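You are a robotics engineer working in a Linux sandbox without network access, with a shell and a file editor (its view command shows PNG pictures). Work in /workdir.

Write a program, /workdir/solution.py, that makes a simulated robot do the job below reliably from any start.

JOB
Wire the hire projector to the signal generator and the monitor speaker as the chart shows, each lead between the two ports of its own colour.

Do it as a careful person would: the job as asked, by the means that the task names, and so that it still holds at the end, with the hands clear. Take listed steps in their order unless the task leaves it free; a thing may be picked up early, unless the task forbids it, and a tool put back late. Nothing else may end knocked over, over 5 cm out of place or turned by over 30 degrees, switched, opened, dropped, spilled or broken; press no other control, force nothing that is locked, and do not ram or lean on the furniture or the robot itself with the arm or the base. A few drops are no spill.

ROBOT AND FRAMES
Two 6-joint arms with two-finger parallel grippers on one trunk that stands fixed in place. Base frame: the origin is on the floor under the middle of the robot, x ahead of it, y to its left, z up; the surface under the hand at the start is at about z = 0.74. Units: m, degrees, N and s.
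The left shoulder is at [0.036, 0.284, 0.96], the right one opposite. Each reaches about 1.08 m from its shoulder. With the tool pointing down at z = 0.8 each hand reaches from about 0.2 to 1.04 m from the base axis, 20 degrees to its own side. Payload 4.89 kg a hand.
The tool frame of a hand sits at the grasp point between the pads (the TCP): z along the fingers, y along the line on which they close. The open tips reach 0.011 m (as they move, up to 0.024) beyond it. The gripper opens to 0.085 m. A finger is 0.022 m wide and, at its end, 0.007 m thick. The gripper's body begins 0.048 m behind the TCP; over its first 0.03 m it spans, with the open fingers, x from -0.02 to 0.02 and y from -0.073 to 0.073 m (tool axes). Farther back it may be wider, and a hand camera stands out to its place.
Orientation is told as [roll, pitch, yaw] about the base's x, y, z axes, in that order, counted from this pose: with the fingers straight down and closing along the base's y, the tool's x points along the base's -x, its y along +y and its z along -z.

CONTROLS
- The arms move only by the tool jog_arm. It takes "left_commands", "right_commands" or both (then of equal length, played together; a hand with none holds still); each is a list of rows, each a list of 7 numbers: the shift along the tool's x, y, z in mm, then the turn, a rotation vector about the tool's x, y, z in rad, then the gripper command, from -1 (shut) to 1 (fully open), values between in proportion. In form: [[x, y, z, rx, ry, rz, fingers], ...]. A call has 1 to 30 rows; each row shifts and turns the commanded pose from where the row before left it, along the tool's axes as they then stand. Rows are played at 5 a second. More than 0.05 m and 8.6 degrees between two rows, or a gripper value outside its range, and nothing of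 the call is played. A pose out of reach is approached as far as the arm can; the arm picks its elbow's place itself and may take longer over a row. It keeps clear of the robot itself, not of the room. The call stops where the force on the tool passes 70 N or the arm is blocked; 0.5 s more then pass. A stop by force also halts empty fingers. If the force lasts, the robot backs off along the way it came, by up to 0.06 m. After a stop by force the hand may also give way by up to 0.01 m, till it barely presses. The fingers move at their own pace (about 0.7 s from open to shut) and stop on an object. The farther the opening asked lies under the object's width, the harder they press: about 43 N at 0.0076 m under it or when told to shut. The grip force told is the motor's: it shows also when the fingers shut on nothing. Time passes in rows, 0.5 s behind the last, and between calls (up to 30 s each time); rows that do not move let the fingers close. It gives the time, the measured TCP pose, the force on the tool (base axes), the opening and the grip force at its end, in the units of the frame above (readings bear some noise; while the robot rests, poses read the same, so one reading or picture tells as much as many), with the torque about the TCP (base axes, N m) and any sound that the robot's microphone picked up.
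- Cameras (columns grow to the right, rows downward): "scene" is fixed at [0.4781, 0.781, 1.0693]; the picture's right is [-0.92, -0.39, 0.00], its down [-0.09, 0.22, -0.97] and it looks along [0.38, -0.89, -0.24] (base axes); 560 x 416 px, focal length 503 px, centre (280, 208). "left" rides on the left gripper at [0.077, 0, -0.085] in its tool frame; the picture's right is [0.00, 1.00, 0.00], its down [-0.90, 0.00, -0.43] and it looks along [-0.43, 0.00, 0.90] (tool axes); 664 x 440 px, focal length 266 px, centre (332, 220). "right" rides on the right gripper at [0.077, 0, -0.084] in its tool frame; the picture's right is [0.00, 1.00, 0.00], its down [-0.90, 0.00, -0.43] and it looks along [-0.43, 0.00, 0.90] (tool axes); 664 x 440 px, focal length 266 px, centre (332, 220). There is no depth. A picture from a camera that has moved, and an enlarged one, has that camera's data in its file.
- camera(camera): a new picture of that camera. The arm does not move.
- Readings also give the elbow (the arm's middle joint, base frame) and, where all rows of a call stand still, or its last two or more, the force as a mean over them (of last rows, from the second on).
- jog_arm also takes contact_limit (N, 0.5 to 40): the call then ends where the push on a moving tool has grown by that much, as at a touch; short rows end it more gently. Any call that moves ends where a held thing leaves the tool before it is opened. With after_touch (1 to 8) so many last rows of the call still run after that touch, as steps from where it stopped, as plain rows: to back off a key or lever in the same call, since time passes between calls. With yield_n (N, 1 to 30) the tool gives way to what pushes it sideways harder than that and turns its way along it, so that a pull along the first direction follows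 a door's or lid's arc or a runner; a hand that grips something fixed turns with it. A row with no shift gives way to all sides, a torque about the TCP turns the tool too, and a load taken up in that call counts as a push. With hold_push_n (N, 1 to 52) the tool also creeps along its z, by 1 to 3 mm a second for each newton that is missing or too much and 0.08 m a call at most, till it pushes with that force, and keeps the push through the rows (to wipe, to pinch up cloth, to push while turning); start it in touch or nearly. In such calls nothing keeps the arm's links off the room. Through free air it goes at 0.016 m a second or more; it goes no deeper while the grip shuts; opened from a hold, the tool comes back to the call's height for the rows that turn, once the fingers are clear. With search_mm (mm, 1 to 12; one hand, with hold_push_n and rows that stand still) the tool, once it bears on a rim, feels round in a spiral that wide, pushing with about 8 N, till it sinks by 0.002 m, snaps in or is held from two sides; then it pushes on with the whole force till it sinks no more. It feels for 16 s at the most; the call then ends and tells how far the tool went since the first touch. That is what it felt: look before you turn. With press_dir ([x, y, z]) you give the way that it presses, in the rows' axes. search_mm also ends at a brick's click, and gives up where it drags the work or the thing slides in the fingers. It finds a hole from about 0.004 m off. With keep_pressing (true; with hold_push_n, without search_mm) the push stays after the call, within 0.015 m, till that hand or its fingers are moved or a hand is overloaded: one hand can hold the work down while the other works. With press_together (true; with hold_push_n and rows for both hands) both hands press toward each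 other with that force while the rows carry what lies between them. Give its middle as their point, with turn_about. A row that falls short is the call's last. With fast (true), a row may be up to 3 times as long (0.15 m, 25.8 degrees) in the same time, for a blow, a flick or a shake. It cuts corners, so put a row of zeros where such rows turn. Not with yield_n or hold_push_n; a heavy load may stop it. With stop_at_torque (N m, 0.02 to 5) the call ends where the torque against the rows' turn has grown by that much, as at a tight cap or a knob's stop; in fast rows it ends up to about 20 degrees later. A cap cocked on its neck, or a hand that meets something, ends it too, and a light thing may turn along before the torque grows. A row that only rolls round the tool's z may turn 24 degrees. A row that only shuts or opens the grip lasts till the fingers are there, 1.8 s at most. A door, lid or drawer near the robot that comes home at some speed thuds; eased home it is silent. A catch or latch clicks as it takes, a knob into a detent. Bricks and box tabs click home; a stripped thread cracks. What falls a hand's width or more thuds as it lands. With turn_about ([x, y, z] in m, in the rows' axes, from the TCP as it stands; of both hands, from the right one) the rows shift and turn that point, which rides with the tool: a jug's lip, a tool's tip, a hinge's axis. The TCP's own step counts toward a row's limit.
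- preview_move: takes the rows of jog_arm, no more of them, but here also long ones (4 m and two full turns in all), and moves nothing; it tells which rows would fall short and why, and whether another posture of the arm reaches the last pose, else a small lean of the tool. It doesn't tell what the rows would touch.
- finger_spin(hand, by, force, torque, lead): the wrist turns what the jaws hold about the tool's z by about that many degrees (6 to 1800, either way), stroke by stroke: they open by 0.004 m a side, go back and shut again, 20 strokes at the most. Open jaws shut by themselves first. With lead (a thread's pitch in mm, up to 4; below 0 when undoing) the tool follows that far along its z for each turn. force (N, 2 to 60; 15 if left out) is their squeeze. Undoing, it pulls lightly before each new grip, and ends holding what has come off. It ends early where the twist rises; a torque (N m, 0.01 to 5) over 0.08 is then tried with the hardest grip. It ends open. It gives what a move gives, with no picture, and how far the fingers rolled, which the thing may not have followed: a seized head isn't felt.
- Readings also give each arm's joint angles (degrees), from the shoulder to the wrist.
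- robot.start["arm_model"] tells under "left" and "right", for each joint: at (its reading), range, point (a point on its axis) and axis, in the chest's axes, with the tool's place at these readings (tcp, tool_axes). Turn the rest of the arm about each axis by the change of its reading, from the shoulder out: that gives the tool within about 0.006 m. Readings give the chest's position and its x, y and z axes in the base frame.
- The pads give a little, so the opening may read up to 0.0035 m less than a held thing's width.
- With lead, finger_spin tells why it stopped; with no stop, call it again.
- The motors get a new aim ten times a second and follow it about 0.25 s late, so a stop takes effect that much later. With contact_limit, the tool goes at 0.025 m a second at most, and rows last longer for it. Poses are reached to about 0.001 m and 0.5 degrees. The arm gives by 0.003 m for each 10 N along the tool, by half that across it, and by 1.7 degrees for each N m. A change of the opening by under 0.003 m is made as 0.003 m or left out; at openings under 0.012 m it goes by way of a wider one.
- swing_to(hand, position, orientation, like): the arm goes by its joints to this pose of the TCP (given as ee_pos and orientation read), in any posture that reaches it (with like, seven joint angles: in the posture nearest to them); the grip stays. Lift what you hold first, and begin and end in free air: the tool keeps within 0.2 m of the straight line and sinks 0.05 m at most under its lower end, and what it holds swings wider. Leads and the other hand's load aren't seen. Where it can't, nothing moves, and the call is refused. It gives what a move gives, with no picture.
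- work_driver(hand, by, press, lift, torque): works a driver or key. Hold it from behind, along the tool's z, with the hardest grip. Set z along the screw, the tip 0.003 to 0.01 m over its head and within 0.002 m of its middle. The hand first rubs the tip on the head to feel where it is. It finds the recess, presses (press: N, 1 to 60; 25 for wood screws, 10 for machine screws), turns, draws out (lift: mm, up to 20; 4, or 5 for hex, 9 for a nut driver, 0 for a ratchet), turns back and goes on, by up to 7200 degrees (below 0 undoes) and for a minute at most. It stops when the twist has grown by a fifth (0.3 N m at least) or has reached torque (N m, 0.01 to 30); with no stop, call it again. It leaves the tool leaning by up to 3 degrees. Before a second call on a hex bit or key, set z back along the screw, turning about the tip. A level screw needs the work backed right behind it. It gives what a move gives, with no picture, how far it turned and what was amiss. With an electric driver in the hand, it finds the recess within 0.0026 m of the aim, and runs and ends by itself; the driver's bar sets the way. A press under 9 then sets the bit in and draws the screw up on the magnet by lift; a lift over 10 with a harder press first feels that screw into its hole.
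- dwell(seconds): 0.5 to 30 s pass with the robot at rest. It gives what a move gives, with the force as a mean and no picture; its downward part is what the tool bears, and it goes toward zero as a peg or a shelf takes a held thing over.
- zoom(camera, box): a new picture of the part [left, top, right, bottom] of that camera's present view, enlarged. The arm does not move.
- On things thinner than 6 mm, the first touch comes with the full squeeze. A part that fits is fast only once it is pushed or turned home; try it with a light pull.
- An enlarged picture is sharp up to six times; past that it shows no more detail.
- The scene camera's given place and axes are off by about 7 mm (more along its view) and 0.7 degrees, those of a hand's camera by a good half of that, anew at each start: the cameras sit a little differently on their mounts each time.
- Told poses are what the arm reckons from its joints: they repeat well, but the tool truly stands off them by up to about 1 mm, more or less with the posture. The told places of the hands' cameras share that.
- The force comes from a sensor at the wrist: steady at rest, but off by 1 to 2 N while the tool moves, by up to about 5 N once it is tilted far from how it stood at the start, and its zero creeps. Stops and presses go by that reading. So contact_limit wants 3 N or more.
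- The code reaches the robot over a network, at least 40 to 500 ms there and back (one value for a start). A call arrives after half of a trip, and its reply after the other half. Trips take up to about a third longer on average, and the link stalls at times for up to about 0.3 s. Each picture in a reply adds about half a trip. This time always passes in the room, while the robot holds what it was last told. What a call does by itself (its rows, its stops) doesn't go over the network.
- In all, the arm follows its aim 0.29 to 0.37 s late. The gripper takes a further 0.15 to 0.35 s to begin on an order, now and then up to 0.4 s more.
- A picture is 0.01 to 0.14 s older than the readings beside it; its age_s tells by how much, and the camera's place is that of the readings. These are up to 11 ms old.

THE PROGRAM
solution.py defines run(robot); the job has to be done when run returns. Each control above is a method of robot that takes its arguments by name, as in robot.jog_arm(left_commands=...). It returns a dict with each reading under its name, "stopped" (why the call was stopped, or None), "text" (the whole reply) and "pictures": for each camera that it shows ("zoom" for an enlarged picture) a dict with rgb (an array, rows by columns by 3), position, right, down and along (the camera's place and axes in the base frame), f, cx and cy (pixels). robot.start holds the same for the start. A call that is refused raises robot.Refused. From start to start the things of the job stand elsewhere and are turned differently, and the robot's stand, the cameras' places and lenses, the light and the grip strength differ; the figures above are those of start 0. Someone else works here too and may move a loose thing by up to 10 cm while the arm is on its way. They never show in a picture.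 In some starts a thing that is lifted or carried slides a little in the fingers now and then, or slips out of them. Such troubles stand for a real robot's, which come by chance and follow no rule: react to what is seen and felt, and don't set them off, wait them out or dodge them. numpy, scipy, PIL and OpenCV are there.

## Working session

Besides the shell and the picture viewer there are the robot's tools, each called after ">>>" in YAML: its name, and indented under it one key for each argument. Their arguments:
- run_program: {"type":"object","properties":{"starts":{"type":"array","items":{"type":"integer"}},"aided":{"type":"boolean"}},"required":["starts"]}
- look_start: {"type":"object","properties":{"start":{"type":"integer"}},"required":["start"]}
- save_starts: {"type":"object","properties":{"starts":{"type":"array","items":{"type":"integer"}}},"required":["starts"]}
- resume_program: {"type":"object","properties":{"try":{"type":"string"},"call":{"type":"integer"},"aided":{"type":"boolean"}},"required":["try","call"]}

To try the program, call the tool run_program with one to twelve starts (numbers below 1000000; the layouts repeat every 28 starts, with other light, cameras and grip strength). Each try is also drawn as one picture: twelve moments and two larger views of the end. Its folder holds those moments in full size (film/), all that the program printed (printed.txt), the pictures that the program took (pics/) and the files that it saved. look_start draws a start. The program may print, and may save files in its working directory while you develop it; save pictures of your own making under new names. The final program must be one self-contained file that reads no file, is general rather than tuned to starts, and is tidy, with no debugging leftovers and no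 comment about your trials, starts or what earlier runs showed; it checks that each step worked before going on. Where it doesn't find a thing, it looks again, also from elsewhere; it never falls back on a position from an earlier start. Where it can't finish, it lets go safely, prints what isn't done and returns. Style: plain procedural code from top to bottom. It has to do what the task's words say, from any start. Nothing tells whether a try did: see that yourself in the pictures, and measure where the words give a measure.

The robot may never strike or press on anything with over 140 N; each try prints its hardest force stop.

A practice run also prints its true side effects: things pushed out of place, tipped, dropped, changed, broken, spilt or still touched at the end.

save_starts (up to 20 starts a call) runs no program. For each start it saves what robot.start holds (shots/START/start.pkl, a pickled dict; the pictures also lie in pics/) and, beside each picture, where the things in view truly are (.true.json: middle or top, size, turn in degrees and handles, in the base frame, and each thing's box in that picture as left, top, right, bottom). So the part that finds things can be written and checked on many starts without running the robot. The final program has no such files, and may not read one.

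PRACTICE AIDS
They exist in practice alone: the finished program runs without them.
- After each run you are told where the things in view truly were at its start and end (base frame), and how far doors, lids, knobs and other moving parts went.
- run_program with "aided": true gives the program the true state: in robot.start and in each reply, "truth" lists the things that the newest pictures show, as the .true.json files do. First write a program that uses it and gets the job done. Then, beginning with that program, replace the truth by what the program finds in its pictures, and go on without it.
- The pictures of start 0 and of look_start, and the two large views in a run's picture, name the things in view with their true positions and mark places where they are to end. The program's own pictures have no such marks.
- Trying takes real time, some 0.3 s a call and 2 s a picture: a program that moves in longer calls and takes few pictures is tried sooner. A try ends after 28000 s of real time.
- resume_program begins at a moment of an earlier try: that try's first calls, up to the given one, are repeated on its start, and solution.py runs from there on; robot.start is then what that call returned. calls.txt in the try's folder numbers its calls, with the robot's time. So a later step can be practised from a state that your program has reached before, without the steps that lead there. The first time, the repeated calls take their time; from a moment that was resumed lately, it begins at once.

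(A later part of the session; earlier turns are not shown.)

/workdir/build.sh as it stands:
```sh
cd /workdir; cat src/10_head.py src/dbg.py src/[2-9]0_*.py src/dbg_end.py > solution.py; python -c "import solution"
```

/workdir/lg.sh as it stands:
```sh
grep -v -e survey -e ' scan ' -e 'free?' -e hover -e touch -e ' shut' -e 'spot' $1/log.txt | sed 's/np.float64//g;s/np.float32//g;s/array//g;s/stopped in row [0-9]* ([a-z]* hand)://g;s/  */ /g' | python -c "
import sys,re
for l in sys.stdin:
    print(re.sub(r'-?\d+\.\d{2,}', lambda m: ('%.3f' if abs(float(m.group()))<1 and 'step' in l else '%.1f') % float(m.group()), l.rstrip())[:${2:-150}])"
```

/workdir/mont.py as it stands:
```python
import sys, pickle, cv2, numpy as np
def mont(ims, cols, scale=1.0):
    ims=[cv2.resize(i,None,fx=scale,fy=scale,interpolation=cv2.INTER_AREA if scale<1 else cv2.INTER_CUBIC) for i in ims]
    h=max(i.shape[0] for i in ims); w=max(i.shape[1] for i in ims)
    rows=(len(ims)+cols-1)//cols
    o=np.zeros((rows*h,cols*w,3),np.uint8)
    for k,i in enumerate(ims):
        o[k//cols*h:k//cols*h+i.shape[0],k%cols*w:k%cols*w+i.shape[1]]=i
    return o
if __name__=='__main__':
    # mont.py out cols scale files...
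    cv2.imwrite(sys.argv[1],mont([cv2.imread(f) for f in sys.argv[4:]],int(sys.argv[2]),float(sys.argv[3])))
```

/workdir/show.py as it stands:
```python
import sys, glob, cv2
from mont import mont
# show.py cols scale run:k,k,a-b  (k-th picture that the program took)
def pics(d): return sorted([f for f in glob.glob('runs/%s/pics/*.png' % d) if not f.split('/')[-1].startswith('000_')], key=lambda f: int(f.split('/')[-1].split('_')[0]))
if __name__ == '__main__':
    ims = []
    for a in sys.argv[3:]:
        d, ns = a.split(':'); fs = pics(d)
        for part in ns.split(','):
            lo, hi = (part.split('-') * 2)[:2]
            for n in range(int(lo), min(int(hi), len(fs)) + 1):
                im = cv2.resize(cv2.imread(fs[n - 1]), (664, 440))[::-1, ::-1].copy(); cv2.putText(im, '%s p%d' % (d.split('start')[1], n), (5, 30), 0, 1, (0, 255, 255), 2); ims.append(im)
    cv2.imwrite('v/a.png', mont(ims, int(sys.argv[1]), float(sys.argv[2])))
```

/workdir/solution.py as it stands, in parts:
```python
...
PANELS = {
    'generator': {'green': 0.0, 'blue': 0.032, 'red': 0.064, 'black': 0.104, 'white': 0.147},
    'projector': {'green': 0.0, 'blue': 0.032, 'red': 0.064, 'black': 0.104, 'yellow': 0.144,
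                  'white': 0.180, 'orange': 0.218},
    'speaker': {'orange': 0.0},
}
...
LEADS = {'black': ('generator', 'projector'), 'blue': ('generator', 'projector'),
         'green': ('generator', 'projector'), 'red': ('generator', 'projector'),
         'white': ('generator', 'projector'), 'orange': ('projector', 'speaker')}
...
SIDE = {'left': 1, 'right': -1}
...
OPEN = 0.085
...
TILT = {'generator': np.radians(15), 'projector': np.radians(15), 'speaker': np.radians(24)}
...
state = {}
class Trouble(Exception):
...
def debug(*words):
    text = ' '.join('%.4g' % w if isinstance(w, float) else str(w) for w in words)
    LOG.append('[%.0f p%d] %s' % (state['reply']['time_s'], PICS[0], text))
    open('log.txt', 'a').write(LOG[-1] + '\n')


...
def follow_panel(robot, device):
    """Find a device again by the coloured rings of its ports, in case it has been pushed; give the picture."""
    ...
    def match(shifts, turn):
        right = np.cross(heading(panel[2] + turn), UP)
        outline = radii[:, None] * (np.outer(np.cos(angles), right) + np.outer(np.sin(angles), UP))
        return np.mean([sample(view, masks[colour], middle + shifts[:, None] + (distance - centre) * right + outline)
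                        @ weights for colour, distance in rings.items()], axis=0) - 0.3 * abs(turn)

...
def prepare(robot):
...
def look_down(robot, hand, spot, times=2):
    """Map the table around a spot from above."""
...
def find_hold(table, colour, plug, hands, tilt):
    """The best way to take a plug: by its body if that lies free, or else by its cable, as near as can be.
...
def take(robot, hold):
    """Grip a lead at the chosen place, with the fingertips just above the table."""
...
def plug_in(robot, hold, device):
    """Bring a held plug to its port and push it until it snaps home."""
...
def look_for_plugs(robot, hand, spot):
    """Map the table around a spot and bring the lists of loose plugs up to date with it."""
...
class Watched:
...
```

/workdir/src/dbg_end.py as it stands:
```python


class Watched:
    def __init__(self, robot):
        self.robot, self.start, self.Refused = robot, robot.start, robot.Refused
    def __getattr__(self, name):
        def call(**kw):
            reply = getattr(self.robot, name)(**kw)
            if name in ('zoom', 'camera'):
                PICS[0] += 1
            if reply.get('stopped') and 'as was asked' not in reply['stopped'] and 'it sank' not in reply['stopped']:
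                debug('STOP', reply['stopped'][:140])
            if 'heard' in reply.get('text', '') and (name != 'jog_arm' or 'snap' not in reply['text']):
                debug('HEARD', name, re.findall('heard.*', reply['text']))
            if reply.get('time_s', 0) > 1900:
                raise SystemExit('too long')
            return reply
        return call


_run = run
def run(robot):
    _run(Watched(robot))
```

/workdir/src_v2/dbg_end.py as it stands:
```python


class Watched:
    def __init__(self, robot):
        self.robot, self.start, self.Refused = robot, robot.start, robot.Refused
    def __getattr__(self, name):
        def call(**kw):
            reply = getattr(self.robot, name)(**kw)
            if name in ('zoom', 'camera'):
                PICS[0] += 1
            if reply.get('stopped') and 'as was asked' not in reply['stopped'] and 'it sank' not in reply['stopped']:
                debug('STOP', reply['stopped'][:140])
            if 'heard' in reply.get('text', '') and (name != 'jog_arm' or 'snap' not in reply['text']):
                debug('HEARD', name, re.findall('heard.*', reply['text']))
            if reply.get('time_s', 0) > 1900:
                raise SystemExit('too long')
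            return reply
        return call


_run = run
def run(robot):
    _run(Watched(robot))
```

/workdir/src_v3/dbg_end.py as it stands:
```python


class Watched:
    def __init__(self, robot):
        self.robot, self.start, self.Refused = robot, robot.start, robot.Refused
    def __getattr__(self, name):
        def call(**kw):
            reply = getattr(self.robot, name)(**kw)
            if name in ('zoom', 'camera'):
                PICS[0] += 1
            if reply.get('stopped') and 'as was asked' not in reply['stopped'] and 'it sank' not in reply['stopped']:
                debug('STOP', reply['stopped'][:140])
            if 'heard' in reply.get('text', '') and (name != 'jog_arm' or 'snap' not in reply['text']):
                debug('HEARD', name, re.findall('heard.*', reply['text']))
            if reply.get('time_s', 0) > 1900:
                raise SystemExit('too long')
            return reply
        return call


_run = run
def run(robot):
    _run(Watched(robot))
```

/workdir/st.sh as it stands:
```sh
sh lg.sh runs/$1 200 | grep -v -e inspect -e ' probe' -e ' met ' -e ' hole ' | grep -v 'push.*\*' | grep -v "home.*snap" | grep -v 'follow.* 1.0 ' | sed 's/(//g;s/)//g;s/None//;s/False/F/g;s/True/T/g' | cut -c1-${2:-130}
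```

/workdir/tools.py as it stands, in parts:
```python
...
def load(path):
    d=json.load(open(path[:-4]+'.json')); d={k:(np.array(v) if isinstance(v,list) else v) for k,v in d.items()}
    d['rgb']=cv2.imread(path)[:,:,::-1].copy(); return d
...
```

```bash
cd /workdir; sh st.sh 020_start48 150; echo; sh st.sh 020_start51 150 | tail -22
```

```text
[68 p21] step green black 0 [ 0.835, 0.173 , -0.108], 'generator', F 'left', 0.012, 0.008, F, 0
[103 p26] step green black 0 [0.761, 0.131, 0.143], 'projector', T 'left', 0.012, 0.008, F, 0
[142 p29] step red black 0 [0.765, 0.026, 0.458], 'generator', F 'left', 0.012, 0.008, F, 0
[171 p33] step black  0 [0.780, 0.216, 0.307], 'projector', T 'left', 0.021, 0.008, F, 0
[212 p36] step black  0 [0.766, 0.280, 0.467], 'generator', T 'left', 0.021, 0.008, F, 0
[246 p39] step green blue 0 [0.701, 0.219, 1.1], 'generator', F 'left', 0.012, 0.008, F, 0
[275 p43] step blue  0 [ 0.751, 0.349, -0.069 ], 'projector', F 'left', 0.012, 0.008, F, 0
[307 p47] step blue  0 [0.756 , 0.407 , 0.047], 'generator', T 'left', 0.012, 0.008, F, 0
[339 p49] push 0.0^0.0:3,-1,1 0.5^-0.5:5,0,1 1.9^-0.9:9,1,1 4.3^-0.9:6,-0,-0 5.3^-0.7:12,1,1 6.1^-0.8:15,2,2 7.0^0.1:18,1,3 8.0^0.8:21,-0,3 9.5^1.6:24
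[344 p49] home blue generator left set [0.9 0.1 3.1 ] [ 0. -15.2 -2.9]
[346 p49] at [-43.4 2.8 -1.4 ]
[347 p49] at [-44.4 2.7 -1.5 ]
[348 p49] at [-44.4 2.7 -1.5 ]
[351 p49] behind [-29.1 1.4 -1.9 ] 7.2
[365 p50] top? 0
[365 p50] step blue  0 [ 0.672, 0.198, -1.2], 'projector', T 'left', 0.004, 0.065, F, 0
[374 p51] TROUBLE the fingers came down on something beside the blue lead
[395 p56] follow speaker 0.9 [ 2.3 -0. 0. ] 0
[428 p64] top? 0.0
[428 p64] step blue  0 [ 0.669, 0.197, -1.4], 'projector', T 'left', 0.012, 0, F, 0.004
[458 p68] step blue  0 [ 0.733, 0.285, -0.989], 'projector', T 'left', 0.012, 0.008, F, 0
[500 p71] step green  0 [0.679, 0.275 , 1.3], 'generator', T 'left', 0.012, 0.008, F, 0
[548 p74] step red  0 [ 0.785, -0.028, 0.347], 'projector', F 'right', 0.012, 0.008, F, 0
[584 p78] step red  0 [0.669, 0.047, 1.0 ], 'generator', F 'left', 0.012, 0.008, F, 0
[620 p83] step red  0 [ 0.784, -0.011, -0.178], 'projector', T 'left', 0.012, 0.008, F, 0
[658 p86] step red  0 [0.663, 0.187, 1.3], 'generator', T 'left', 0.012, 0.008, F, 0
[716 p90] step white  0 [ 0.757, -0.007, -1.4], 'generator', F 'left', 0.012, 0.008, F, 0
[766 p95] top? 0
[766 p95] step white  0 [0.674, 0.167, 0.095], 'generator', T 'left', 0.004, 0.040, F, 0
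[796 p98] top? 0
[796 p98] step white  0 [0.665, 0.165 , 0.124], 'generator', T 'left', 0.004, 0.040, F, 0
[826 p101] top? 0
[826 p101] step white  0 [0.653, 0.230, 0.564], 'generator', T 'left', 0.012, 0, F, 0.004
[852 p105] top? 0
[852 p105] step white  0 [0.658, 0.266, 0.383], 'generator', T 'left', 0.012, 0, F, 0.004
[878 p109] top? 0
[878 p109] step white  0 [0.663, 0.286, 0.033], 'generator', T 'left', 0.012, 0, F, 0.004
[903 p113] top? 0
[903 p113] step white  0 [ 0.683, 0.289, -0.283], 'generator', T 'left', 0.012, 0, F, 0.004
[929 p117] top? 0
[929 p117] step white  0 [ 0.688, 0.292, -0.366], 'generator', T 'left', 0.012, 0, F, 0.004
[953 p121] top? 0
[953 p121] step white  0 [0.656 , 0.261, 0.662], 'generator', T 'left', 0.012, 0, F, 0.004
[979 p125] top? 0
[979 p125] step white  0 [0.665, 0.290, 0.276], 'generator', T 'left', 0.012, 0, F, 0.004
[1005 p129] top? 0
[1005 p129] step white  0 [ 0.675, 0.305, -0.072], 'generator', T 'left', 0.012, 0, F, 0.004
[1032 p133] top? 0
[1032 p133] step white  0 [ 0.689, 0.308, -0.398], 'generator', T 'left', 0.012, 0, F, 0.004
[1060 p137] step orange  0 [ 0.747, -0.238, -0.092], 'projector', T 'right', 0.012, 0.008, F, 0
[1104 p140] step orange  0 [ 0.746, -0.295, -1.1], 'speaker', T 'right', 0.012, 0.011, F, 0
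[1164 p147] follow speaker 0.8 [ 3. -0. 0.] 0

[491 p59] step green  0 [0.659, 0.142 , 1.6], 'generator', T 'left', 0.012, 0.008, F, 0
[541 p61] push 0.0^0.0:2,2,1 0.8^0.1:5,-0,1 3.0^-0.1:5,0,2 4.1^0.1:6,-1,1 5.5^0.4:11,2,1 6.2^0.5:15,1,2 8.4^0.4:14,2,2 10.1^0.7:13,2,1 12.8^0.2:13,3,-
[554 p62] step red  0 [ 0.726, -0.097, 0.224], 'projector', F 'right', 0.012, 0.008, F, 0
[592 p66] step red  0 [ 0.670 , -0.047, 0.372], 'generator', F 'left', 0.012, 0.008, F, 0
[633 p70] step red  0 [ 0.677, -0.144, -0.209], 'projector', T 'right', 0.012, 0.008, F, 0
[691 p73] step red  0 [0.669, 0.086, 1.3], 'generator', T 'left', 0.012, 0.008, F, 0
[748 p76] step white  0 [ 0.746, -0.186, 0.224], 'generator', F 'right', 0.012, 0.008, F, 0
[788 p80] step white  0 [ 0.759, -0.242, -0.060], 'projector', T 'right', 0.012, 0.008, F, 0
[810 p82] TROUBLE the white port of the projector does not show where it was
[844 p85] follow projector 0.9 [ 0.7 -0. 0. ] 0
[850 p87] follow speaker 0.9 [ 3. -0. 0.] 0
[888 p95] step white  0 [ 0.689, -0.093, 0.355], 'projector', T 'right', 0.012, 0.008, F, 0
[910 p97] TROUBLE the white port of the projector does not show where it was
[944 p100] follow projector 0.9 [-0. -0. 0.] 0
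[951 p102] follow speaker 0.9 [-0. -0. 0.] 0
[986 p110] step white  0 [ 0.681, -0.111, 0.225], 'projector', T 'right', 0.004, 0.070, F, 0
[1022 p113] step white  0 [ 0.684, -0.124, -0.411], 'projector', T 'right', 0.012, 0.008, F, 0
[1073 p116] step white  0 [ 0.696 , -0.038, 1.9], 'generator', T 'left', 0.012, 0.008, F, 0
[1128 p119] step orange  0 [ 0.807 , -0.338, -0.080], 'projector', T 'right', 0.012, 0.008, F, 0
[1173 p122] step orange  0 [ 0.803, -0.394, -0.824], 'speaker', T 'right', 0.012, 0.011, F, 0
[1233 p127] follow projector 0.9 [1.6 0.7 0. ] 0
[1239 p129] follow speaker 0.9 [ 3.7 -0. 0. ] 0
```

```bash
cd /workdir; python show.py 3 0.75 020_start48:74,86,90,93,95,98,101,105,133; cp v/a.png v/b.png; python show.py 3 0.75 020_start51:81,82,96,97,114,115
```

```text
(no output)
```

View /workdir/v/b.png

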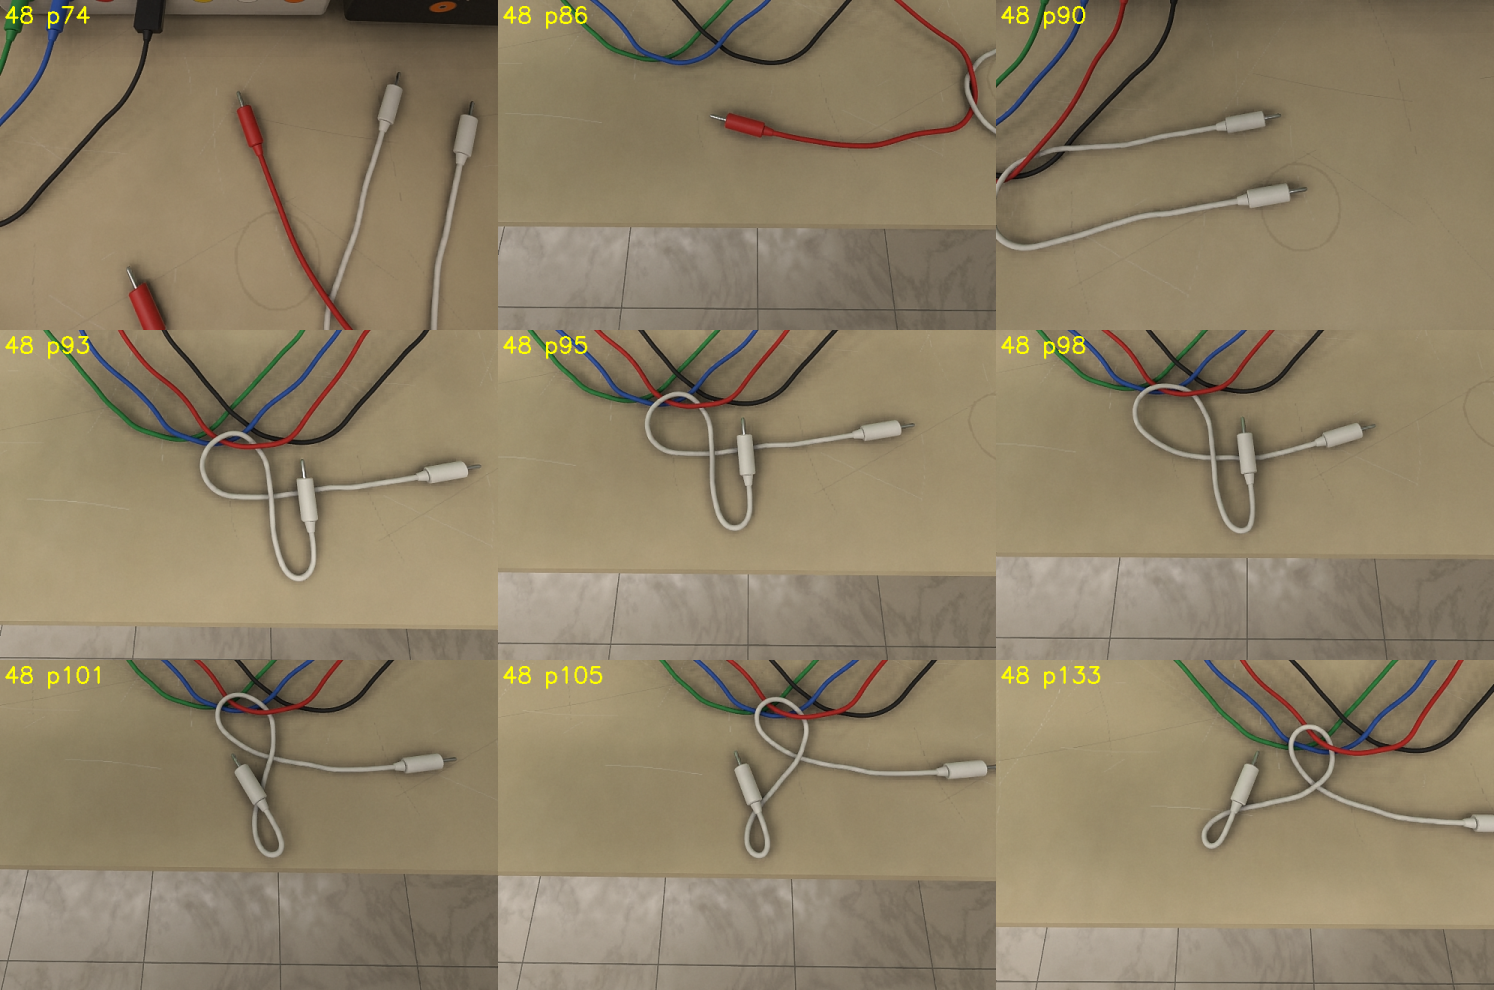

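View /workdir/v/a.png

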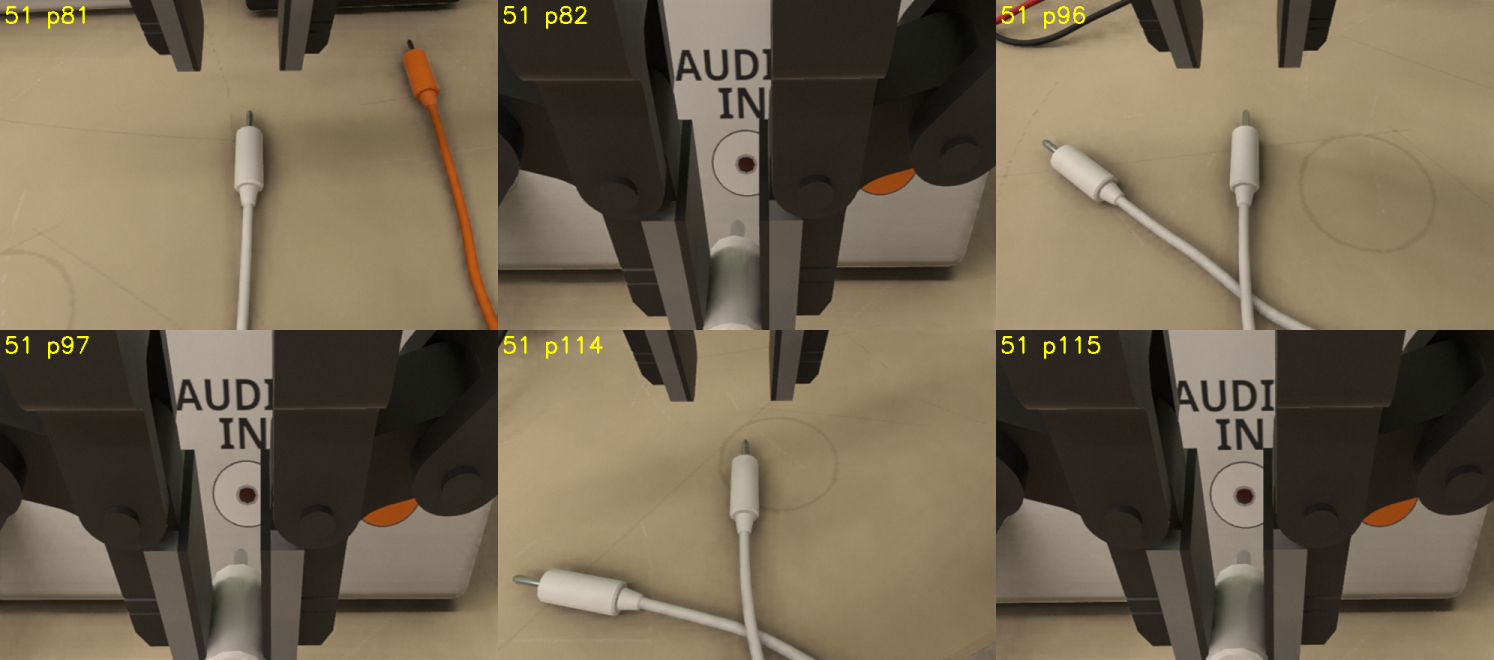

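```bash
cd /workdir; grep -n "zoom" runs/020_start48/calls.txt | sed -n '84,90p' | cut -c1-150; grep -n " 70[0-9]\.\| 69[0-9]\." runs/020_start48/calls.txt | cut -c1-130 | head; grep -e survey -e aim runs/020_start48/log.txt | tail -20 | cut -c1-330 | sed -n '1,2p;9,12p'; ls shots | head -40 | tr '\n' ' '
```

```text
389:389 658.3 s zoom
391:391 662.5 s zoom
397:397 681.8 s zoom
417:417 708.0 s zoom
420:420 716.0 s zoom
423:423 721.2 s zoom
425:425 725.6 s zoom
404:404 690.4 s jog_arm
405:405 691.4 s jog_arm
406:406 692.3 s jog_arm
407:407 693.3 s jog_arm
408:408 694.3 s jog_arm
409:409 695.3 s jog_arm
410:410 696.3 s jog_arm
411:411 697.2 s jog_arm
412:412 698.2 s jog_arm
413:413 700.0 s jog_arm
[22 p8] survey left 47 0.06558 [ 0.224  -2.198   1.0774  2.8005 -4.7995  1.599 ] 0.7826 {'generator': array([ 0.8796,  0.3906, -0.0533]), 'projector': array([0.8803, 0.1546, 0.0003])}
[47 p16] survey right 41 0.07084 [ 2.5621 -0.0271  4.3428  2.6959  0.7126  1.9678] 0.782 {'generator': array([ 0.8796,  0.3906, -0.0533]), 'projector': array([ 0.8791,  0.1538, -0.001 ]), 'speaker': array([ 0.8706, -0.1806, -0.    ])}
[638 p85]    hole [ 0.2821 -0.3195  0.    ] aim -0.8872
[682 p88]    hole [-0.1874  0.09    0.    ] aim -0.5121
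[1081 p139]    hole [-2.3305 -0.5162  0.    ] aim 0
[1124 p142]    hole [-2.0536  0.0205  0.    ] aim -0.02671
0 1 10 11 12 13 14 15 16 17 18 19 2 20 21 22 23 24 25 26 27 3 4 5 6 7 8 9 
```

```bash
cd /workdir; cat > resume.py <<'E'
"""resume.py RUN 'seated expr' bodyfile : builds a solution.py that goes on from the middle of an earlier try (practice only)."""
import sys, re, pickle, subprocess, numpy as np
from numpy import array
subprocess.run('sh build.sh', shell=True, check=True)
err = {}
for l in open('runs/%s/log.txt' % sys.argv[1]):
    m = re.match(r'\[\d+ p\d+\] survey (\w+) \d+ \S+ \[(.*?)\] (\S+) (\{.*\})', l)
    if m: err[m[1]] = (np.array(m[2].split(), float) / 1000).tolist(); panels = {k: v.tolist() for k, v in eval(m[4]).items()}; z = float(m[3])
model = pickle.load(open('shots/0/start.pkl', 'rb'))['arm_model']
open('solution.py', 'a').write('''
def run(robot):
    robot = Watched(robot)
    reply = robot.jog_arm(left_commands=[[0, 0, 0, 0, 0, 0, 2 * 0.023 / OPEN - 1]], right_commands=[[0, 0, 0, 0, 0, 0, 2 * 0.023 / OPEN - 1]])
    robot.start = dict(reply, arm_model=%r, pictures={h: robot.camera(camera=h)['pictures'][h] for h in SIDE})
    prepare(robot)
    state.update(panels={k: np.array(v) for k, v in %r.items()}, port_z=%r, seated={(d, c) for c in %s for d in LEADS[c]})
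    for h, e in %r.items():
        state[h].update(error=np.array(e), opening=0.023)
    for d in PANELS:
        follow_panel(robot, d)
''' % (model, panels, z, sys.argv[2], err) + ''.join('    ' + l for l in open(sys.argv[3])))
E
cat > body1.py <<'E'
def direct(colour, device, hand, near):
    look_for_plugs(robot, hand, np.array(near))
    plug = min([p for _, p in state['loose'][colour]], key=lambda p: np.linalg.norm(p[:2] - near))
    table = look_for_plugs(robot, hand, plug[:2])
    plug = min([p for _, p in state['loose'][colour]], key=lambda p: np.linalg.norm(p[:2] - near))
    hold = find_hold(table, colour, plug, [hand], TILT[device])
    debug('hold', hold)
    take(robot, hold)
    plug_in(robot, hold, device)
    look_down(robot, 'left', np.array([0.78, 0.1]), 1.6)
direct('white', 'projector', 'right', [0.757, -0.007])
direct('white', 'generator', 'left', [0.70, -0.0])
E
python resume.py 020_start48 "('black','blue','green','red')" body1.py; tail -30 solution.py | cut -c1-160
```

```text
            return reply
        return call


_run = run
def run(robot):
    _run(Watched(robot))

def run(robot):
    robot = Watched(robot)
    reply = robot.jog_arm(left_commands=[[0, 0, 0, 0, 0, 0, 2 * 0.023 / OPEN - 1]], right_commands=[[0, 0, 0, 0, 0, 0, 2 * 0.023 / OPEN - 1]])
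    robot.start = dict(reply, arm_model={'left': {'at': [9.8, 12.95, 0.0, 85.81, 98.77, 90.03, 9.83], 'range': [[-170.0, 170.0], [-95.0, 112.0], [0.0, 0.0], [2.
    prepare(robot)
    state.update(panels={k: np.array(v) for k, v in {'generator': [0.8796, 0.3906, -0.0533], 'projector': [0.8791, 0.1538, -0.001], 'speaker': [0.8706, -0.1806,
    for h, e in {'left': [0.000224, -0.002198, 0.0010773999999999998, 0.0028005, -0.0047995, 0.001599], 'right': [0.0025621, -2.7099999999999998e-05, 0.00434280
        state[h].update(error=np.array(e), opening=0.023)
    for d in PANELS:
        follow_panel(robot, d)
    def direct(colour, device, hand, near):
        look_for_plugs(robot, hand, np.array(near))
        plug = min([p for _, p in state['loose'][colour]], key=lambda p: np.linalg.norm(p[:2] - near))
        table = look_for_plugs(robot, hand, plug[:2])
        plug = min([p for _, p in state['loose'][colour]], key=lambda p: np.linalg.norm(p[:2] - near))
        hold = find_hold(table, colour, plug, [hand], TILT[device])
        debug('hold', hold)
        take(robot, hold)
        plug_in(robot, hold, device)
        look_down(robot, 'left', np.array([0.78, 0.1]), 1.6)
    direct('white', 'projector', 'right', [0.757, -0.007])
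    direct('white', 'generator', 'left', [0.70, -0.0])
```

>>> resume_program:
  try: "020_start48"
  call: 420

```text
start 48: the program ran to its end; ended at 839 s after 75 calls; force stops 0; side effects: none; picture: runs/021_start48/film.png
truly, at the start (base frame, m): green lead middle [0.718, 0.153, 0.744]; green plug middle [0.837, 0.172, 0.746], turned -96.0 degrees; green plug middle [0.831, 0.112, 0.746], turned -96.0 degrees; blue lead middle [0.639, 0.385, 0.743]; blue plug middle [0.757, 0.407, 0.746], turned -94.0 degrees; blue plug middle [0.753, 0.347, 0.746], turned -94.0 degrees; red lead middle [0.675, -0.051, 0.744]; red plug middle [0.767, 0.027, 0.746], turned -64.0 degrees; red plug middle [0.793, -0.027, 0.746], turned -66.0 degrees; black lead middle [0.692, 0.215, 0.744]; black plug middle [0.791, 0.278, 0.746], turned -69.0 degrees; black plug middle [0.807, 0.226, 0.746], turned -72.0 degrees; white lead middle [0.687, -0.124, 0.744]; white plug middle [0.806, -0.141, 0.746], turned -114.0 degrees; white plug middle [0.781, -0.196, 0.746], turned -114.0 degrees; orange lead middle [0.632, -0.257, 0.743]
truly, at the end (base frame, m): green lead middle [0.771, 0.273, 0.76]; green plug middle [0.868, 0.389, 0.782], turned -92.0 degrees; green plug middle [0.868, 0.154, 0.782], turned -91.0 degrees; blue lead middle [0.77, 0.245, 0.763]; blue plug middle [0.867, 0.357, 0.782], turned -92.0 degrees; blue plug middle [0.868, 0.122, 0.782], turned -90.0 degrees; red lead middle [0.768, 0.208, 0.765]; red plug middle [0.865, 0.325, 0.782], turned -92.0 degrees; red plug middle [0.868, 0.09, 0.782], turned -91.0 degrees; black lead middle [0.768, 0.17, 0.761]; black plug middle [0.861, 0.285, 0.782], turned -92.0 degrees; black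 plug middle [0.865, 0.05, 0.782], turned -91.0 degrees; white lead middle [0.795, 0.121, 0.77]; white plug middle [0.868, -0.026, 0.782], turned -91.0 degrees; white plug middle [0.862, 0.242, 0.782], turned -93.0 degrees; orange lead middle [0.632, -0.257, 0.743]
```

```bash
cd /workdir; cut -c1-230 runs/021_start48/log.txt | grep -v -e 'hold {' -e touch -e shut; ls runs/021_start48/pics/*.png | wc -l; python show.py 3 0.75 021_start48:7,10,11,12,13,15
```

```text
[723 p3] follow generator 0.9723 [ 1.6 -0.   0. ] 0
[726 p4] follow projector 0.9518 [3.  0.7 0. ] 0
[733 p5] follow speaker 0.9045 [ 3. -0.  0.] 0
[737 p7]    free? white [ 0.7553 -0.0073 -1.3956] 0 0
[742 p8]    hover 0.7973 [ 2.2418 -0.3531] 0.2752
[755 p9]    hole [-2.6925 -0.5052  0.    ] aim 0
[760 p9]    met [-6.0305  0.3822 -0.4   ] [0.8 0.7 0. ]
[761 p9]    probe True [0.  0.3 0. ]
[771 p9]    push 0.0^0.0:0,-1,0 0.0^0.0:4,0,0 0.7^0.1:7,-1,0 3.3^0.2:6,-1,-0 4.1^0.4:10,-2,2 5.0^0.4:14,-1,1 5.7^0.6:17,-0,1 8.3^0.6:16,-1,0 9.9^0.5:17,-1,1* [-22.4  -2.3   2.2]
[772 p9]    home white projector right {'snap'} [ 3.7695  0.1822 -0.2   ] [  0.1 -14.6   0.2]
[788 p12]    free? white [ 0.6994 -0.0362 -1.4417] 0 0
[793 p13]    hover 0.7948 [ 2.9007 -0.5295] -0.3451
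[816 p14]    hole [-0.5935 -0.0053  0.    ] aim 0
[820 p14]    met [-8.7107  0.0714  0.    ] [ 1.7 -1.6 -0.4]
[822 p14]    probe True [-0.3  0.4  0. ]
[832 p14]    push 0.0^0.0:-0,-1,-1 0.6^0.1:6,1,1 3.5^-0.1:4,-0,1 4.2^0.2:8,1,2 5.0^0.3:11,0,1 5.7^0.3:15,1,2 6.5^0.4:19,1,2 9.9^0.4:16,-1,1 11.6^0.3:15,1,-1* [-15.8  -0.2  -0.1]
[833 p14]    home white generator left {'snap'} [ 3.7893 -2.2286 -0.2   ] [ -0.2 -14.8  -3. ]
16
```

View /workdir/v/a.png

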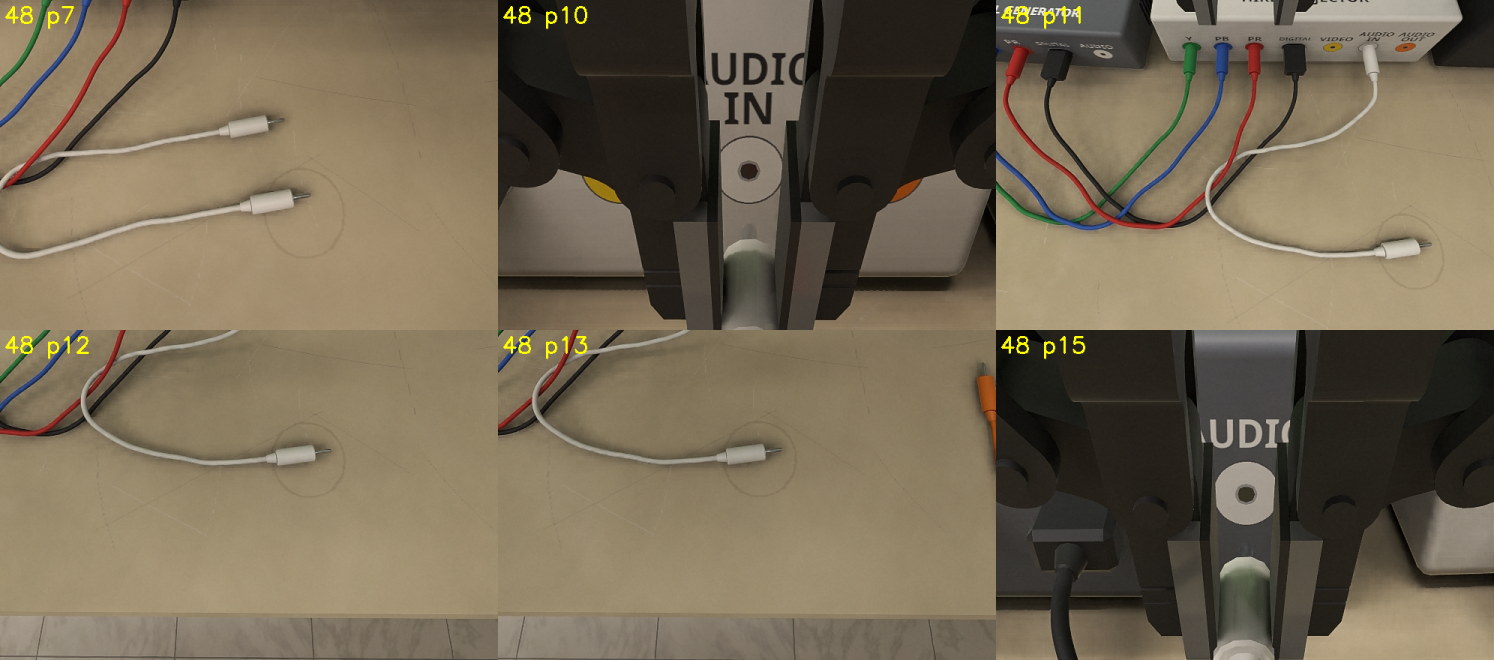

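```bash
cd /workdir; sed -i '/^direct/d' body1.py; cp body1.py body2.py; cat >> body2.py <<'E'
direct('white', 'generator', 'left', [0.757, -0.007])
direct('white', 'projector', 'right', [0.70, -0.0])
E
python resume.py 020_start48 "('black','blue','green','red')" body2.py
```

```text
(no output)
```

>>> resume_program:
  try: "020_start48"
  call: 420

```text
start 48: the program ran to its end; ended at 845 s after 76 calls; force stops 0; side effects: none; picture: runs/022_start48/film.png
truly, at the start (base frame, m): green lead middle [0.718, 0.153, 0.744]; green plug middle [0.837, 0.172, 0.746], turned -96.0 degrees; green plug middle [0.831, 0.112, 0.746], turned -96.0 degrees; blue lead middle [0.639, 0.385, 0.743]; blue plug middle [0.757, 0.407, 0.746], turned -94.0 degrees; blue plug middle [0.753, 0.347, 0.746], turned -94.0 degrees; red lead middle [0.675, -0.051, 0.744]; red plug middle [0.767, 0.027, 0.746], turned -64.0 degrees; red plug middle [0.793, -0.027, 0.746], turned -66.0 degrees; black lead middle [0.692, 0.215, 0.744]; black plug middle [0.791, 0.278, 0.746], turned -69.0 degrees; black plug middle [0.807, 0.226, 0.746], turned -72.0 degrees; white lead middle [0.687, -0.124, 0.744]; white plug middle [0.806, -0.141, 0.746], turned -114.0 degrees; white plug middle [0.781, -0.196, 0.746], turned -114.0 degrees; orange lead middle [0.632, -0.257, 0.743]
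truly, at the end (base frame, m): green lead middle [0.772, 0.273, 0.76]; green plug middle [0.868, 0.39, 0.782], turned -93.0 degrees; green plug middle [0.868, 0.154, 0.782], turned -91.0 degrees; blue lead middle [0.77, 0.242, 0.762]; blue plug middle [0.866, 0.358, 0.782], turned -93.0 degrees; blue plug middle [0.868, 0.122, 0.782], turned -90.0 degrees; red lead middle [0.785, 0.214, 0.768]; red plug middle [0.864, 0.326, 0.782], turned -93.0 degrees; red plug middle [0.868, 0.09, 0.782], turned -90.0 degrees; black lead middle [0.768, 0.17, 0.761]; black plug middle [0.859, 0.287, 0.782], turned -92.0 degrees; black plug middle [0.866, 0.05, 0.782], turned -91.0 degrees; white lead middle [0.779, 0.118, 0.771]; white plug middle [0.86, 0.243, 0.782], turned -93.0 degrees; white plug middle [0.868, -0.026, 0.782], turned -90.0 degrees; orange lead middle [0.632, -0.257, 0.743]
```

```bash
cd /workdir; cut -c1-230 runs/022_start48/log.txt | grep -v -e 'hold {' -e touch -e shut -e follow; python show.py 3 0.75 021_start48:16 022_start48:11,16
```

```text
[741 p7]    free? white [ 0.7567 -0.0068 -1.3892] 0 0
[745 p8]    hover 0.7821 [ 2.5748 -0.262 ] -0.1466
[766 p9]    hole [-0.4977  0.0601  0.    ] aim 0
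[770 p9]    met [-8.6066 -0.294  -0.3   ] [ 2.1 -0.5 -2.3]
[772 p9]    probe True [-0.8  0.5 -0.1]
[781 p9]    push 0.0^0.0:3,0,-0 0.8^-0.1:6,-0,-0 3.3^-0.1:5,-0,-1 4.3^-0.2:7,0,0 5.2^0.3:12,-0,2 6.3^-0.3:16,1,2 7.2^-0.2:19,1,2 9.8^-0.4:17,3,0* [-17.2   0.8  -0.6]
[782 p9]    home white generator left {'snap'} [ 1.6934 -1.094  -0.5   ] [ -0.1 -14.7  -2.8]
[797 p12]    free? white [ 0.7028  0.0157 -1.395 ] 0 0
[802 p13]    hover 0.7989 [ 2.7531 -0.2269] 0.1146
[818 p14]    hole [-2.3445 -0.634   0.    ] aim 0
[822 p14]    met [-6.2785  0.611  -0.3   ] [ 0.5 -0.1  0.4]
[824 p14]    probe True [-0.4  0.4  0. ]
[834 p14]    push 0.0^0.0:1,-2,1 0.3^0.2:6,-1,0 1.4^0.3:9,-2,1 4.0^0.3:7,-2,-0 4.8^0.3:11,-1,1 5.4^0.4:16,-2,0 6.0^0.4:19,-1,1 6.7^0.6:22,-0,1 10.7^0.3:17,-0,1* [-23.2  -0.3   0.4]
[834 p14]    home white projector right {'snap'} [ 4.0215  0.011  -0.2   ] [  0.  -14.8   0.4]
```

View /workdir/v/a.png

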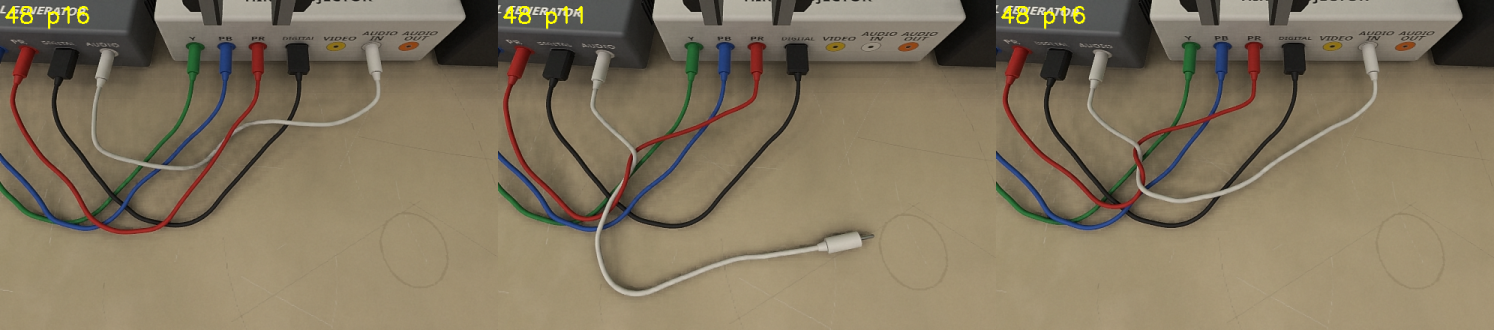

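```bash
cd /workdir; for s in 37 52; do sh st.sh 020_start$s 125 | grep -v follow | sed 's/, F, 0$//'; echo; done; sh st.sh 020_start51 125 | head -14; grep -c search runs/020_*/log.txt | tr '\n' ' '; grep -c behind runs/020_*/log.txt | tr '\n' ' '
```

```text
[78 p21] step green black 0 [ 0.823, -0.040, -0.399], 'generator', F 'right', 0.012, 0.008
[112 p25] step green black 0 [ 0.734, -0.070, 0.145], 'projector', T 'right', 0.012, 0.008
[158 p28] step red black 0 [ 0.786, -0.143, -0.187], 'generator', F 'right', 0.012, 0.008
[202 p35] step black  0 [ 0.775, 0.013, -0.452], 'projector', T 'right', 0.021, 0.008
[251 p37] search [ 4.5 0.4 -0.3] [-9.3 11.8 7.8] [ 1.6 -14.9 0.3] set
[274 p38] step black  0 [0.820, 0.065 , 0.040], 'generator', T 'left', 0.021, 0.008
[318 p40] search [ 4.2 0.5 -0.2] [-12.9 2.1 -2.5] [ -1.9 -12.9 -0.8] set
[335 p41] step blue  0 [0.753, 0.142, 0.220], 'projector', F 'left', 0.012, 0.008
[370 p45] top? 0
[370 p45] step green blue 0 [0.714, 0.006, 1.1], 'generator', F 'left', 0.004, 0.040
[402 p46] HEARD jog_arm ['heard: thud']
[407 p48] step green blue 0 [0.798, 0.113, 0.469], 'generator', F 'left', 0.012, 0.008
[443 p52] step blue  0 [0.740 , 0.200, 0.240], 'generator', F 'left', 0.012, 0.008
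[478 p56] top? 0
[478 p56] step blue  0 [ 0.632, -0.027 , -1.2], 'projector', T 'right', 0.004, 0.040
[515 p59] step blue  0 [ 0.687, -0.027, -0.743], 'projector', T 'right', 0.012, 0.008
[568 p63] step blue  0 [0.703, 0.174, 1.1 ], 'generator', T 'left', 0.012, 0.008
[612 p66] step green  0 [0.685, 0.115, 1.3], 'generator', T 'left', 0.012, 0.008
[625 p67] STOP the held thing left the tool; the commanded pose is now the measured one
[627 p67] TROUBLE carrying the green lead ended early: the held thing left the tool; the commanded pose is now the measured o
[689 p80] step green  0 [0.689, 0.114, 1.1], 'generator', T 'left', 0.012, 0.008
[739 p83] step red  0 [ 0.718, -0.196, 0.144], 'projector', F 'right', 0.012, 0.008
[770 p87] step red  0 [ 0.652 , -0.144, 0.302], 'generator', F 'right', 0.012, 0.008
[804 p91] step red  0 [ 0.674, -0.235, -0.151], 'projector', T 'right', 0.012, 0.008
[858 p94] step red  0 [ 0.677, -0.004, 1.2], 'generator', T 'left', 0.012, 0.008
[911 p97] step white  0 [ 0.757 , -0.314, 0.545], 'generator', F 'right', 0.012, 0.008
[948 p101] step white  0 [ 0.789 , -0.362, 0.026], 'projector', T 'right', 0.012, 0.008
[986 p103] push 0.0^0.0:3,-0,1 0.8^0.0:6,-1,2 1.8^-0.1:8,0,2 4.5^0.3:7,-1,1 5.1^0.3:11,-0,1 6.0^0.3:15,-1,2 7.0^-0.1:16,-1,2 
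[991 p103] home white projector right set [-0.1 0.1 4.2 ] [ 0. -15. 0.1]
[994 p103] at [-44.0 0.3 -2.2 ]
[995 p103] at [-43.7 0.3 -0.7 ]
[997 p103] at [-43.7 0.3 -0.6 ]
[1000 p103] behind [-28.8 -0.3 -1.3 ] 7.6
[1015 p104] step white  0 [ 0.676, -0.159, 1.3 ], 'generator', T 'right', 0.012, 0.008
[1067 p107] step orange  0 [ 0.757, -0.462, 0.000], 'projector', F 'right', 0.012, 0.008
[1102 p111] step orange  0 [ 0.758, -0.520, -0.071], 'speaker', T 'right', 0.012, 0.011
[1151 p114] step orange  0 [ 0.676, -0.307, 1.2], 'projector', T 'right', 0.012, 0.008

[68 p21] step green black 0 [0.818, 0.039, 0.225], 'generator', F 'left', 0.012, 0.008
[106 p25] step green black 0 [ 0.828, -0.019, 0.000], 'projector', F 'right', 0.012, 0.008
[145 p29] top? 0
[145 p29] step green black 0 [0.706, 0.101, 0.575], 'generator', F 'left', 0.004, 0.040
[178 p32] step black  0 [0.792, 0.122, 0.067], 'projector', T 'left', 0.021, 0.008
[215 p34] search [ 3.5 -0.8 0.0] [-1.3 0.1 -0.5] [ -1.7 -14. 0.7] set
[231 p35] step black  0 [0.784, 0.175 , 0.786], 'generator', T 'left', 0.021, 0.008
[269 p38] step blue  0 [ 0.752 , 0.256, -0.142 ], 'projector', F 'left', 0.012, 0.008
[302 p42] step blue  0 [0.761, 0.314, 0.046], 'generator', T 'left', 0.012, 0.008
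[339 p45] step blue  0 [ 0.676 , 0.110, -1.3], 'projector', T 'left', 0.012, 0.008
[382 p48] step green  0 [ 0.681, 0.030, -0.075], 'generator', F 'left', 0.012, 0.008
[415 p52] step green  0 [ 0.674, -0.023, -0.141], 'projector', T 'left', 0.012, 0.008
[456 p55] step green  0 [0.675, 0.198, 1.2], 'generator', T 'left', 0.012, 0.008
[503 p58] step red  0 [ 0.807, -0.084, -0.027], 'generator', F 'right', 0.012, 0.008
[538 p62] step red  0 [ 0.801, -0.131, -0.112], 'projector', T 'right', 0.012, 0.008
[585 p65] step red  0 [0.673, 0.097, 1.3], 'generator', T 'left', 0.012, 0.008
[635 p69] step white  0 [ 0.701, -0.107, -1.3], 'projector', T 'right', 0.012, 0.008
[681 p72] top? 0
[681 p72] step white  0 [ 0.761 , -0.050, -1.7], 'generator', T 'left', 0.004, 0.155
[714 p75] top? 449.3
[715 p76] top? 432.7
[715 p76] step white  0 [ 0.805, -0.077, 0.929 ], 'generator', T None
[719 p77] step orange  0 [ 0.736, -0.307, -0.599 ], 'projector', T 'right', 0.012, 0.008
[750 p78] TROUBLE the fingers came down on something beside the orange lead
[785 p86] step white  0 [ 0.736, -0.049 , 1.0], 'generator', T 'left', 0.012, 0.008
[836 p89] step orange  0 [ 0.736, -0.307, -0.597], 'projector', T 'right', 0.012, 0.008
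[880 p92] step orange  0 [ 0.705, -0.356, -1.2], 'speaker', T 'right', 0.012, 0.011

[79 p21] step green black 0 [ 0.828, 0.054, -0.040], 'generator', F 'left', 0.012, 0.008, F, 0
[121 p26] step green black 0 [0.776, 0.008, 0.173], 'projector', T 'left', 0.012, 0.008, F, 0
[172 p29] step red black 0 [ 0.818, -0.066, -0.341], 'generator', F 'right', 0.012, 0.008, F, 0
[238 p39] step black  0 [ 0.812, 0.095, -0.312], 'projector', T 'left', 0.021, 0.008, F, 0
[286 p42] step black  0 [0.834, 0.146, 0.527 ], 'generator', T 'left', 0.021, 0.008, F, 0
[327 p45] step blue  0 [ 0.807, 0.232, -0.027], 'projector', F 'left', 0.012, 0.008, F, 0
[366 p49] step blue  0 [0.808, 0.291, 0.061], 'generator', T 'left', 0.012, 0.008, F, 0
[408 p52] top? 0
[408 p52] step blue  0 [ 0.672, 0.082 , -1.0], 'projector', T 'left', 0.012, 0, F, 0.004
[441 p56] step blue  0 [ 0.700, 0.176 , -1.0], 'projector', T 'left', 0.012, 0.008, F, 0
[491 p59] step green  0 [0.659, 0.142 , 1.6], 'generator', T 'left', 0.012, 0.008, F, 0
[541 p61] push 0.0^0.0:2,2,1 0.8^0.1:5,-0,1 3.0^-0.1:5,0,2 4.1^0.1:6,-1,1 5.5^0.4:11,2,1 6.2^0.5:15,1,2 8.4^0.4:14,2,2 10.1^0
[554 p62] step red  0 [ 0.726, -0.097, 0.224], 'projector', F 'right', 0.012, 0.008, F, 0
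[592 p66] step red  0 [ 0.670 , -0.047, 0.372], 'generator', F 'left', 0.012, 0.008, F, 0
runs/020_start30/log.txt:0 runs/020_start33/log.txt:0 runs/020_start34/log.txt:0 runs/020_start35/log.txt:0 runs/020_start36/log.txt:1 runs/020_start37/log.txt:2 runs/020_start41/log.txt:1 runs/020_start48/log.txt:0 runs/020_start49/log.txt:1 runs/020_start51/log.txt:0 runs/020_start52/log.txt:1 runs/020_start54/log.txt:1 runs/020_start30/log.txt:1 runs/020_start33/log.txt:2 runs/020_start34/log.txt:0 runs/020_start35/log.txt:2 runs/020_start36/log.txt:0 runs/020_start37/log.txt:1 runs/020_start41/log.txt:0 runs/020_start48/log.txt:1 runs/020_start49/log.txt:0 runs/020_start51/log.txt:0 runs/020_start52/log.txt:0 runs/020_start54/log.txt:0 
```

```bash
cd /workdir; sed -n '/\[681 p72\]/,/\[785 /p' runs/020_start52/log.txt | grep -v -e inspect | cut -c1-200; python show.py 3 0.75 020_start52:69,72,73,74,75,76,77,78,86
```

```text
[681 p72]    free? white [ 0.761  -0.0504 -1.7275] 0.2402 26.74
[681 p72]    top? 0
[681 p72] step white None 0 (array([ 0.761 , -0.0504, -1.7275]), 'generator', True) ('left', 0.004, 0.155, False, 0)
[684 p73]    spot [ 0.8048 -0.0772  0.929 ] wish [ 0.6752 -0.0172] 50.88
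[692 p73]    touch [0.5321 0.0353 1.    ]
[694 p73]    shut 3.2 38.8 765.6
[714 p75]    free? white [ 0.8048 -0.0772  0.929 ] 669.5 63.24
[714 p75]    top? 449.3
[715 p76]    free? white [ 0.8048 -0.0772  0.929 ] 634.9 53.94
[715 p76]    top? 432.7
[715 p76] step white None 0 (array([ 0.8048, -0.0772,  0.929 ]), 'generator', True) None
[719 p77]    free? orange [ 0.7355 -0.3069 -0.599 ] 0 0
[719 p77] step orange None 0 (array([ 0.7355, -0.3069, -0.599 ]), 'projector', True) ('right', 0.012, 0.007997038133351213, False, 0)
[723 p78]    hover 0.8915 [ 0.4417 -0.1241] 0.1435
[750 p78]    touch [  1.8094  -6.0846 219.9026]
[750 p78] TROUBLE the fingers came down on something beside the orange lead
[753 p79] follow generator 0.007753 [ 5.3 -2.1  0. ] 0
[753 p79] follow generator 0.1894 [-54.6   1.7   0. ] 0
[766 p81] follow projector 0.9641 [-0. -0.  0.] 0
[772 p83] follow speaker 0.9354 [ 2.3 -0.   0. ] 0
[777 p85] scan 2 ['white', 'orange'] {'white': [[0.88, 0.74, -0.05, 1.03]], 'orange': [[0.91, 0.7, -0.36, -0.6], [0.9, 0.74, -0.31, -0.6]]}
[785 p86]    free? white [ 0.7363 -0.049   1.0239] 0 0
```

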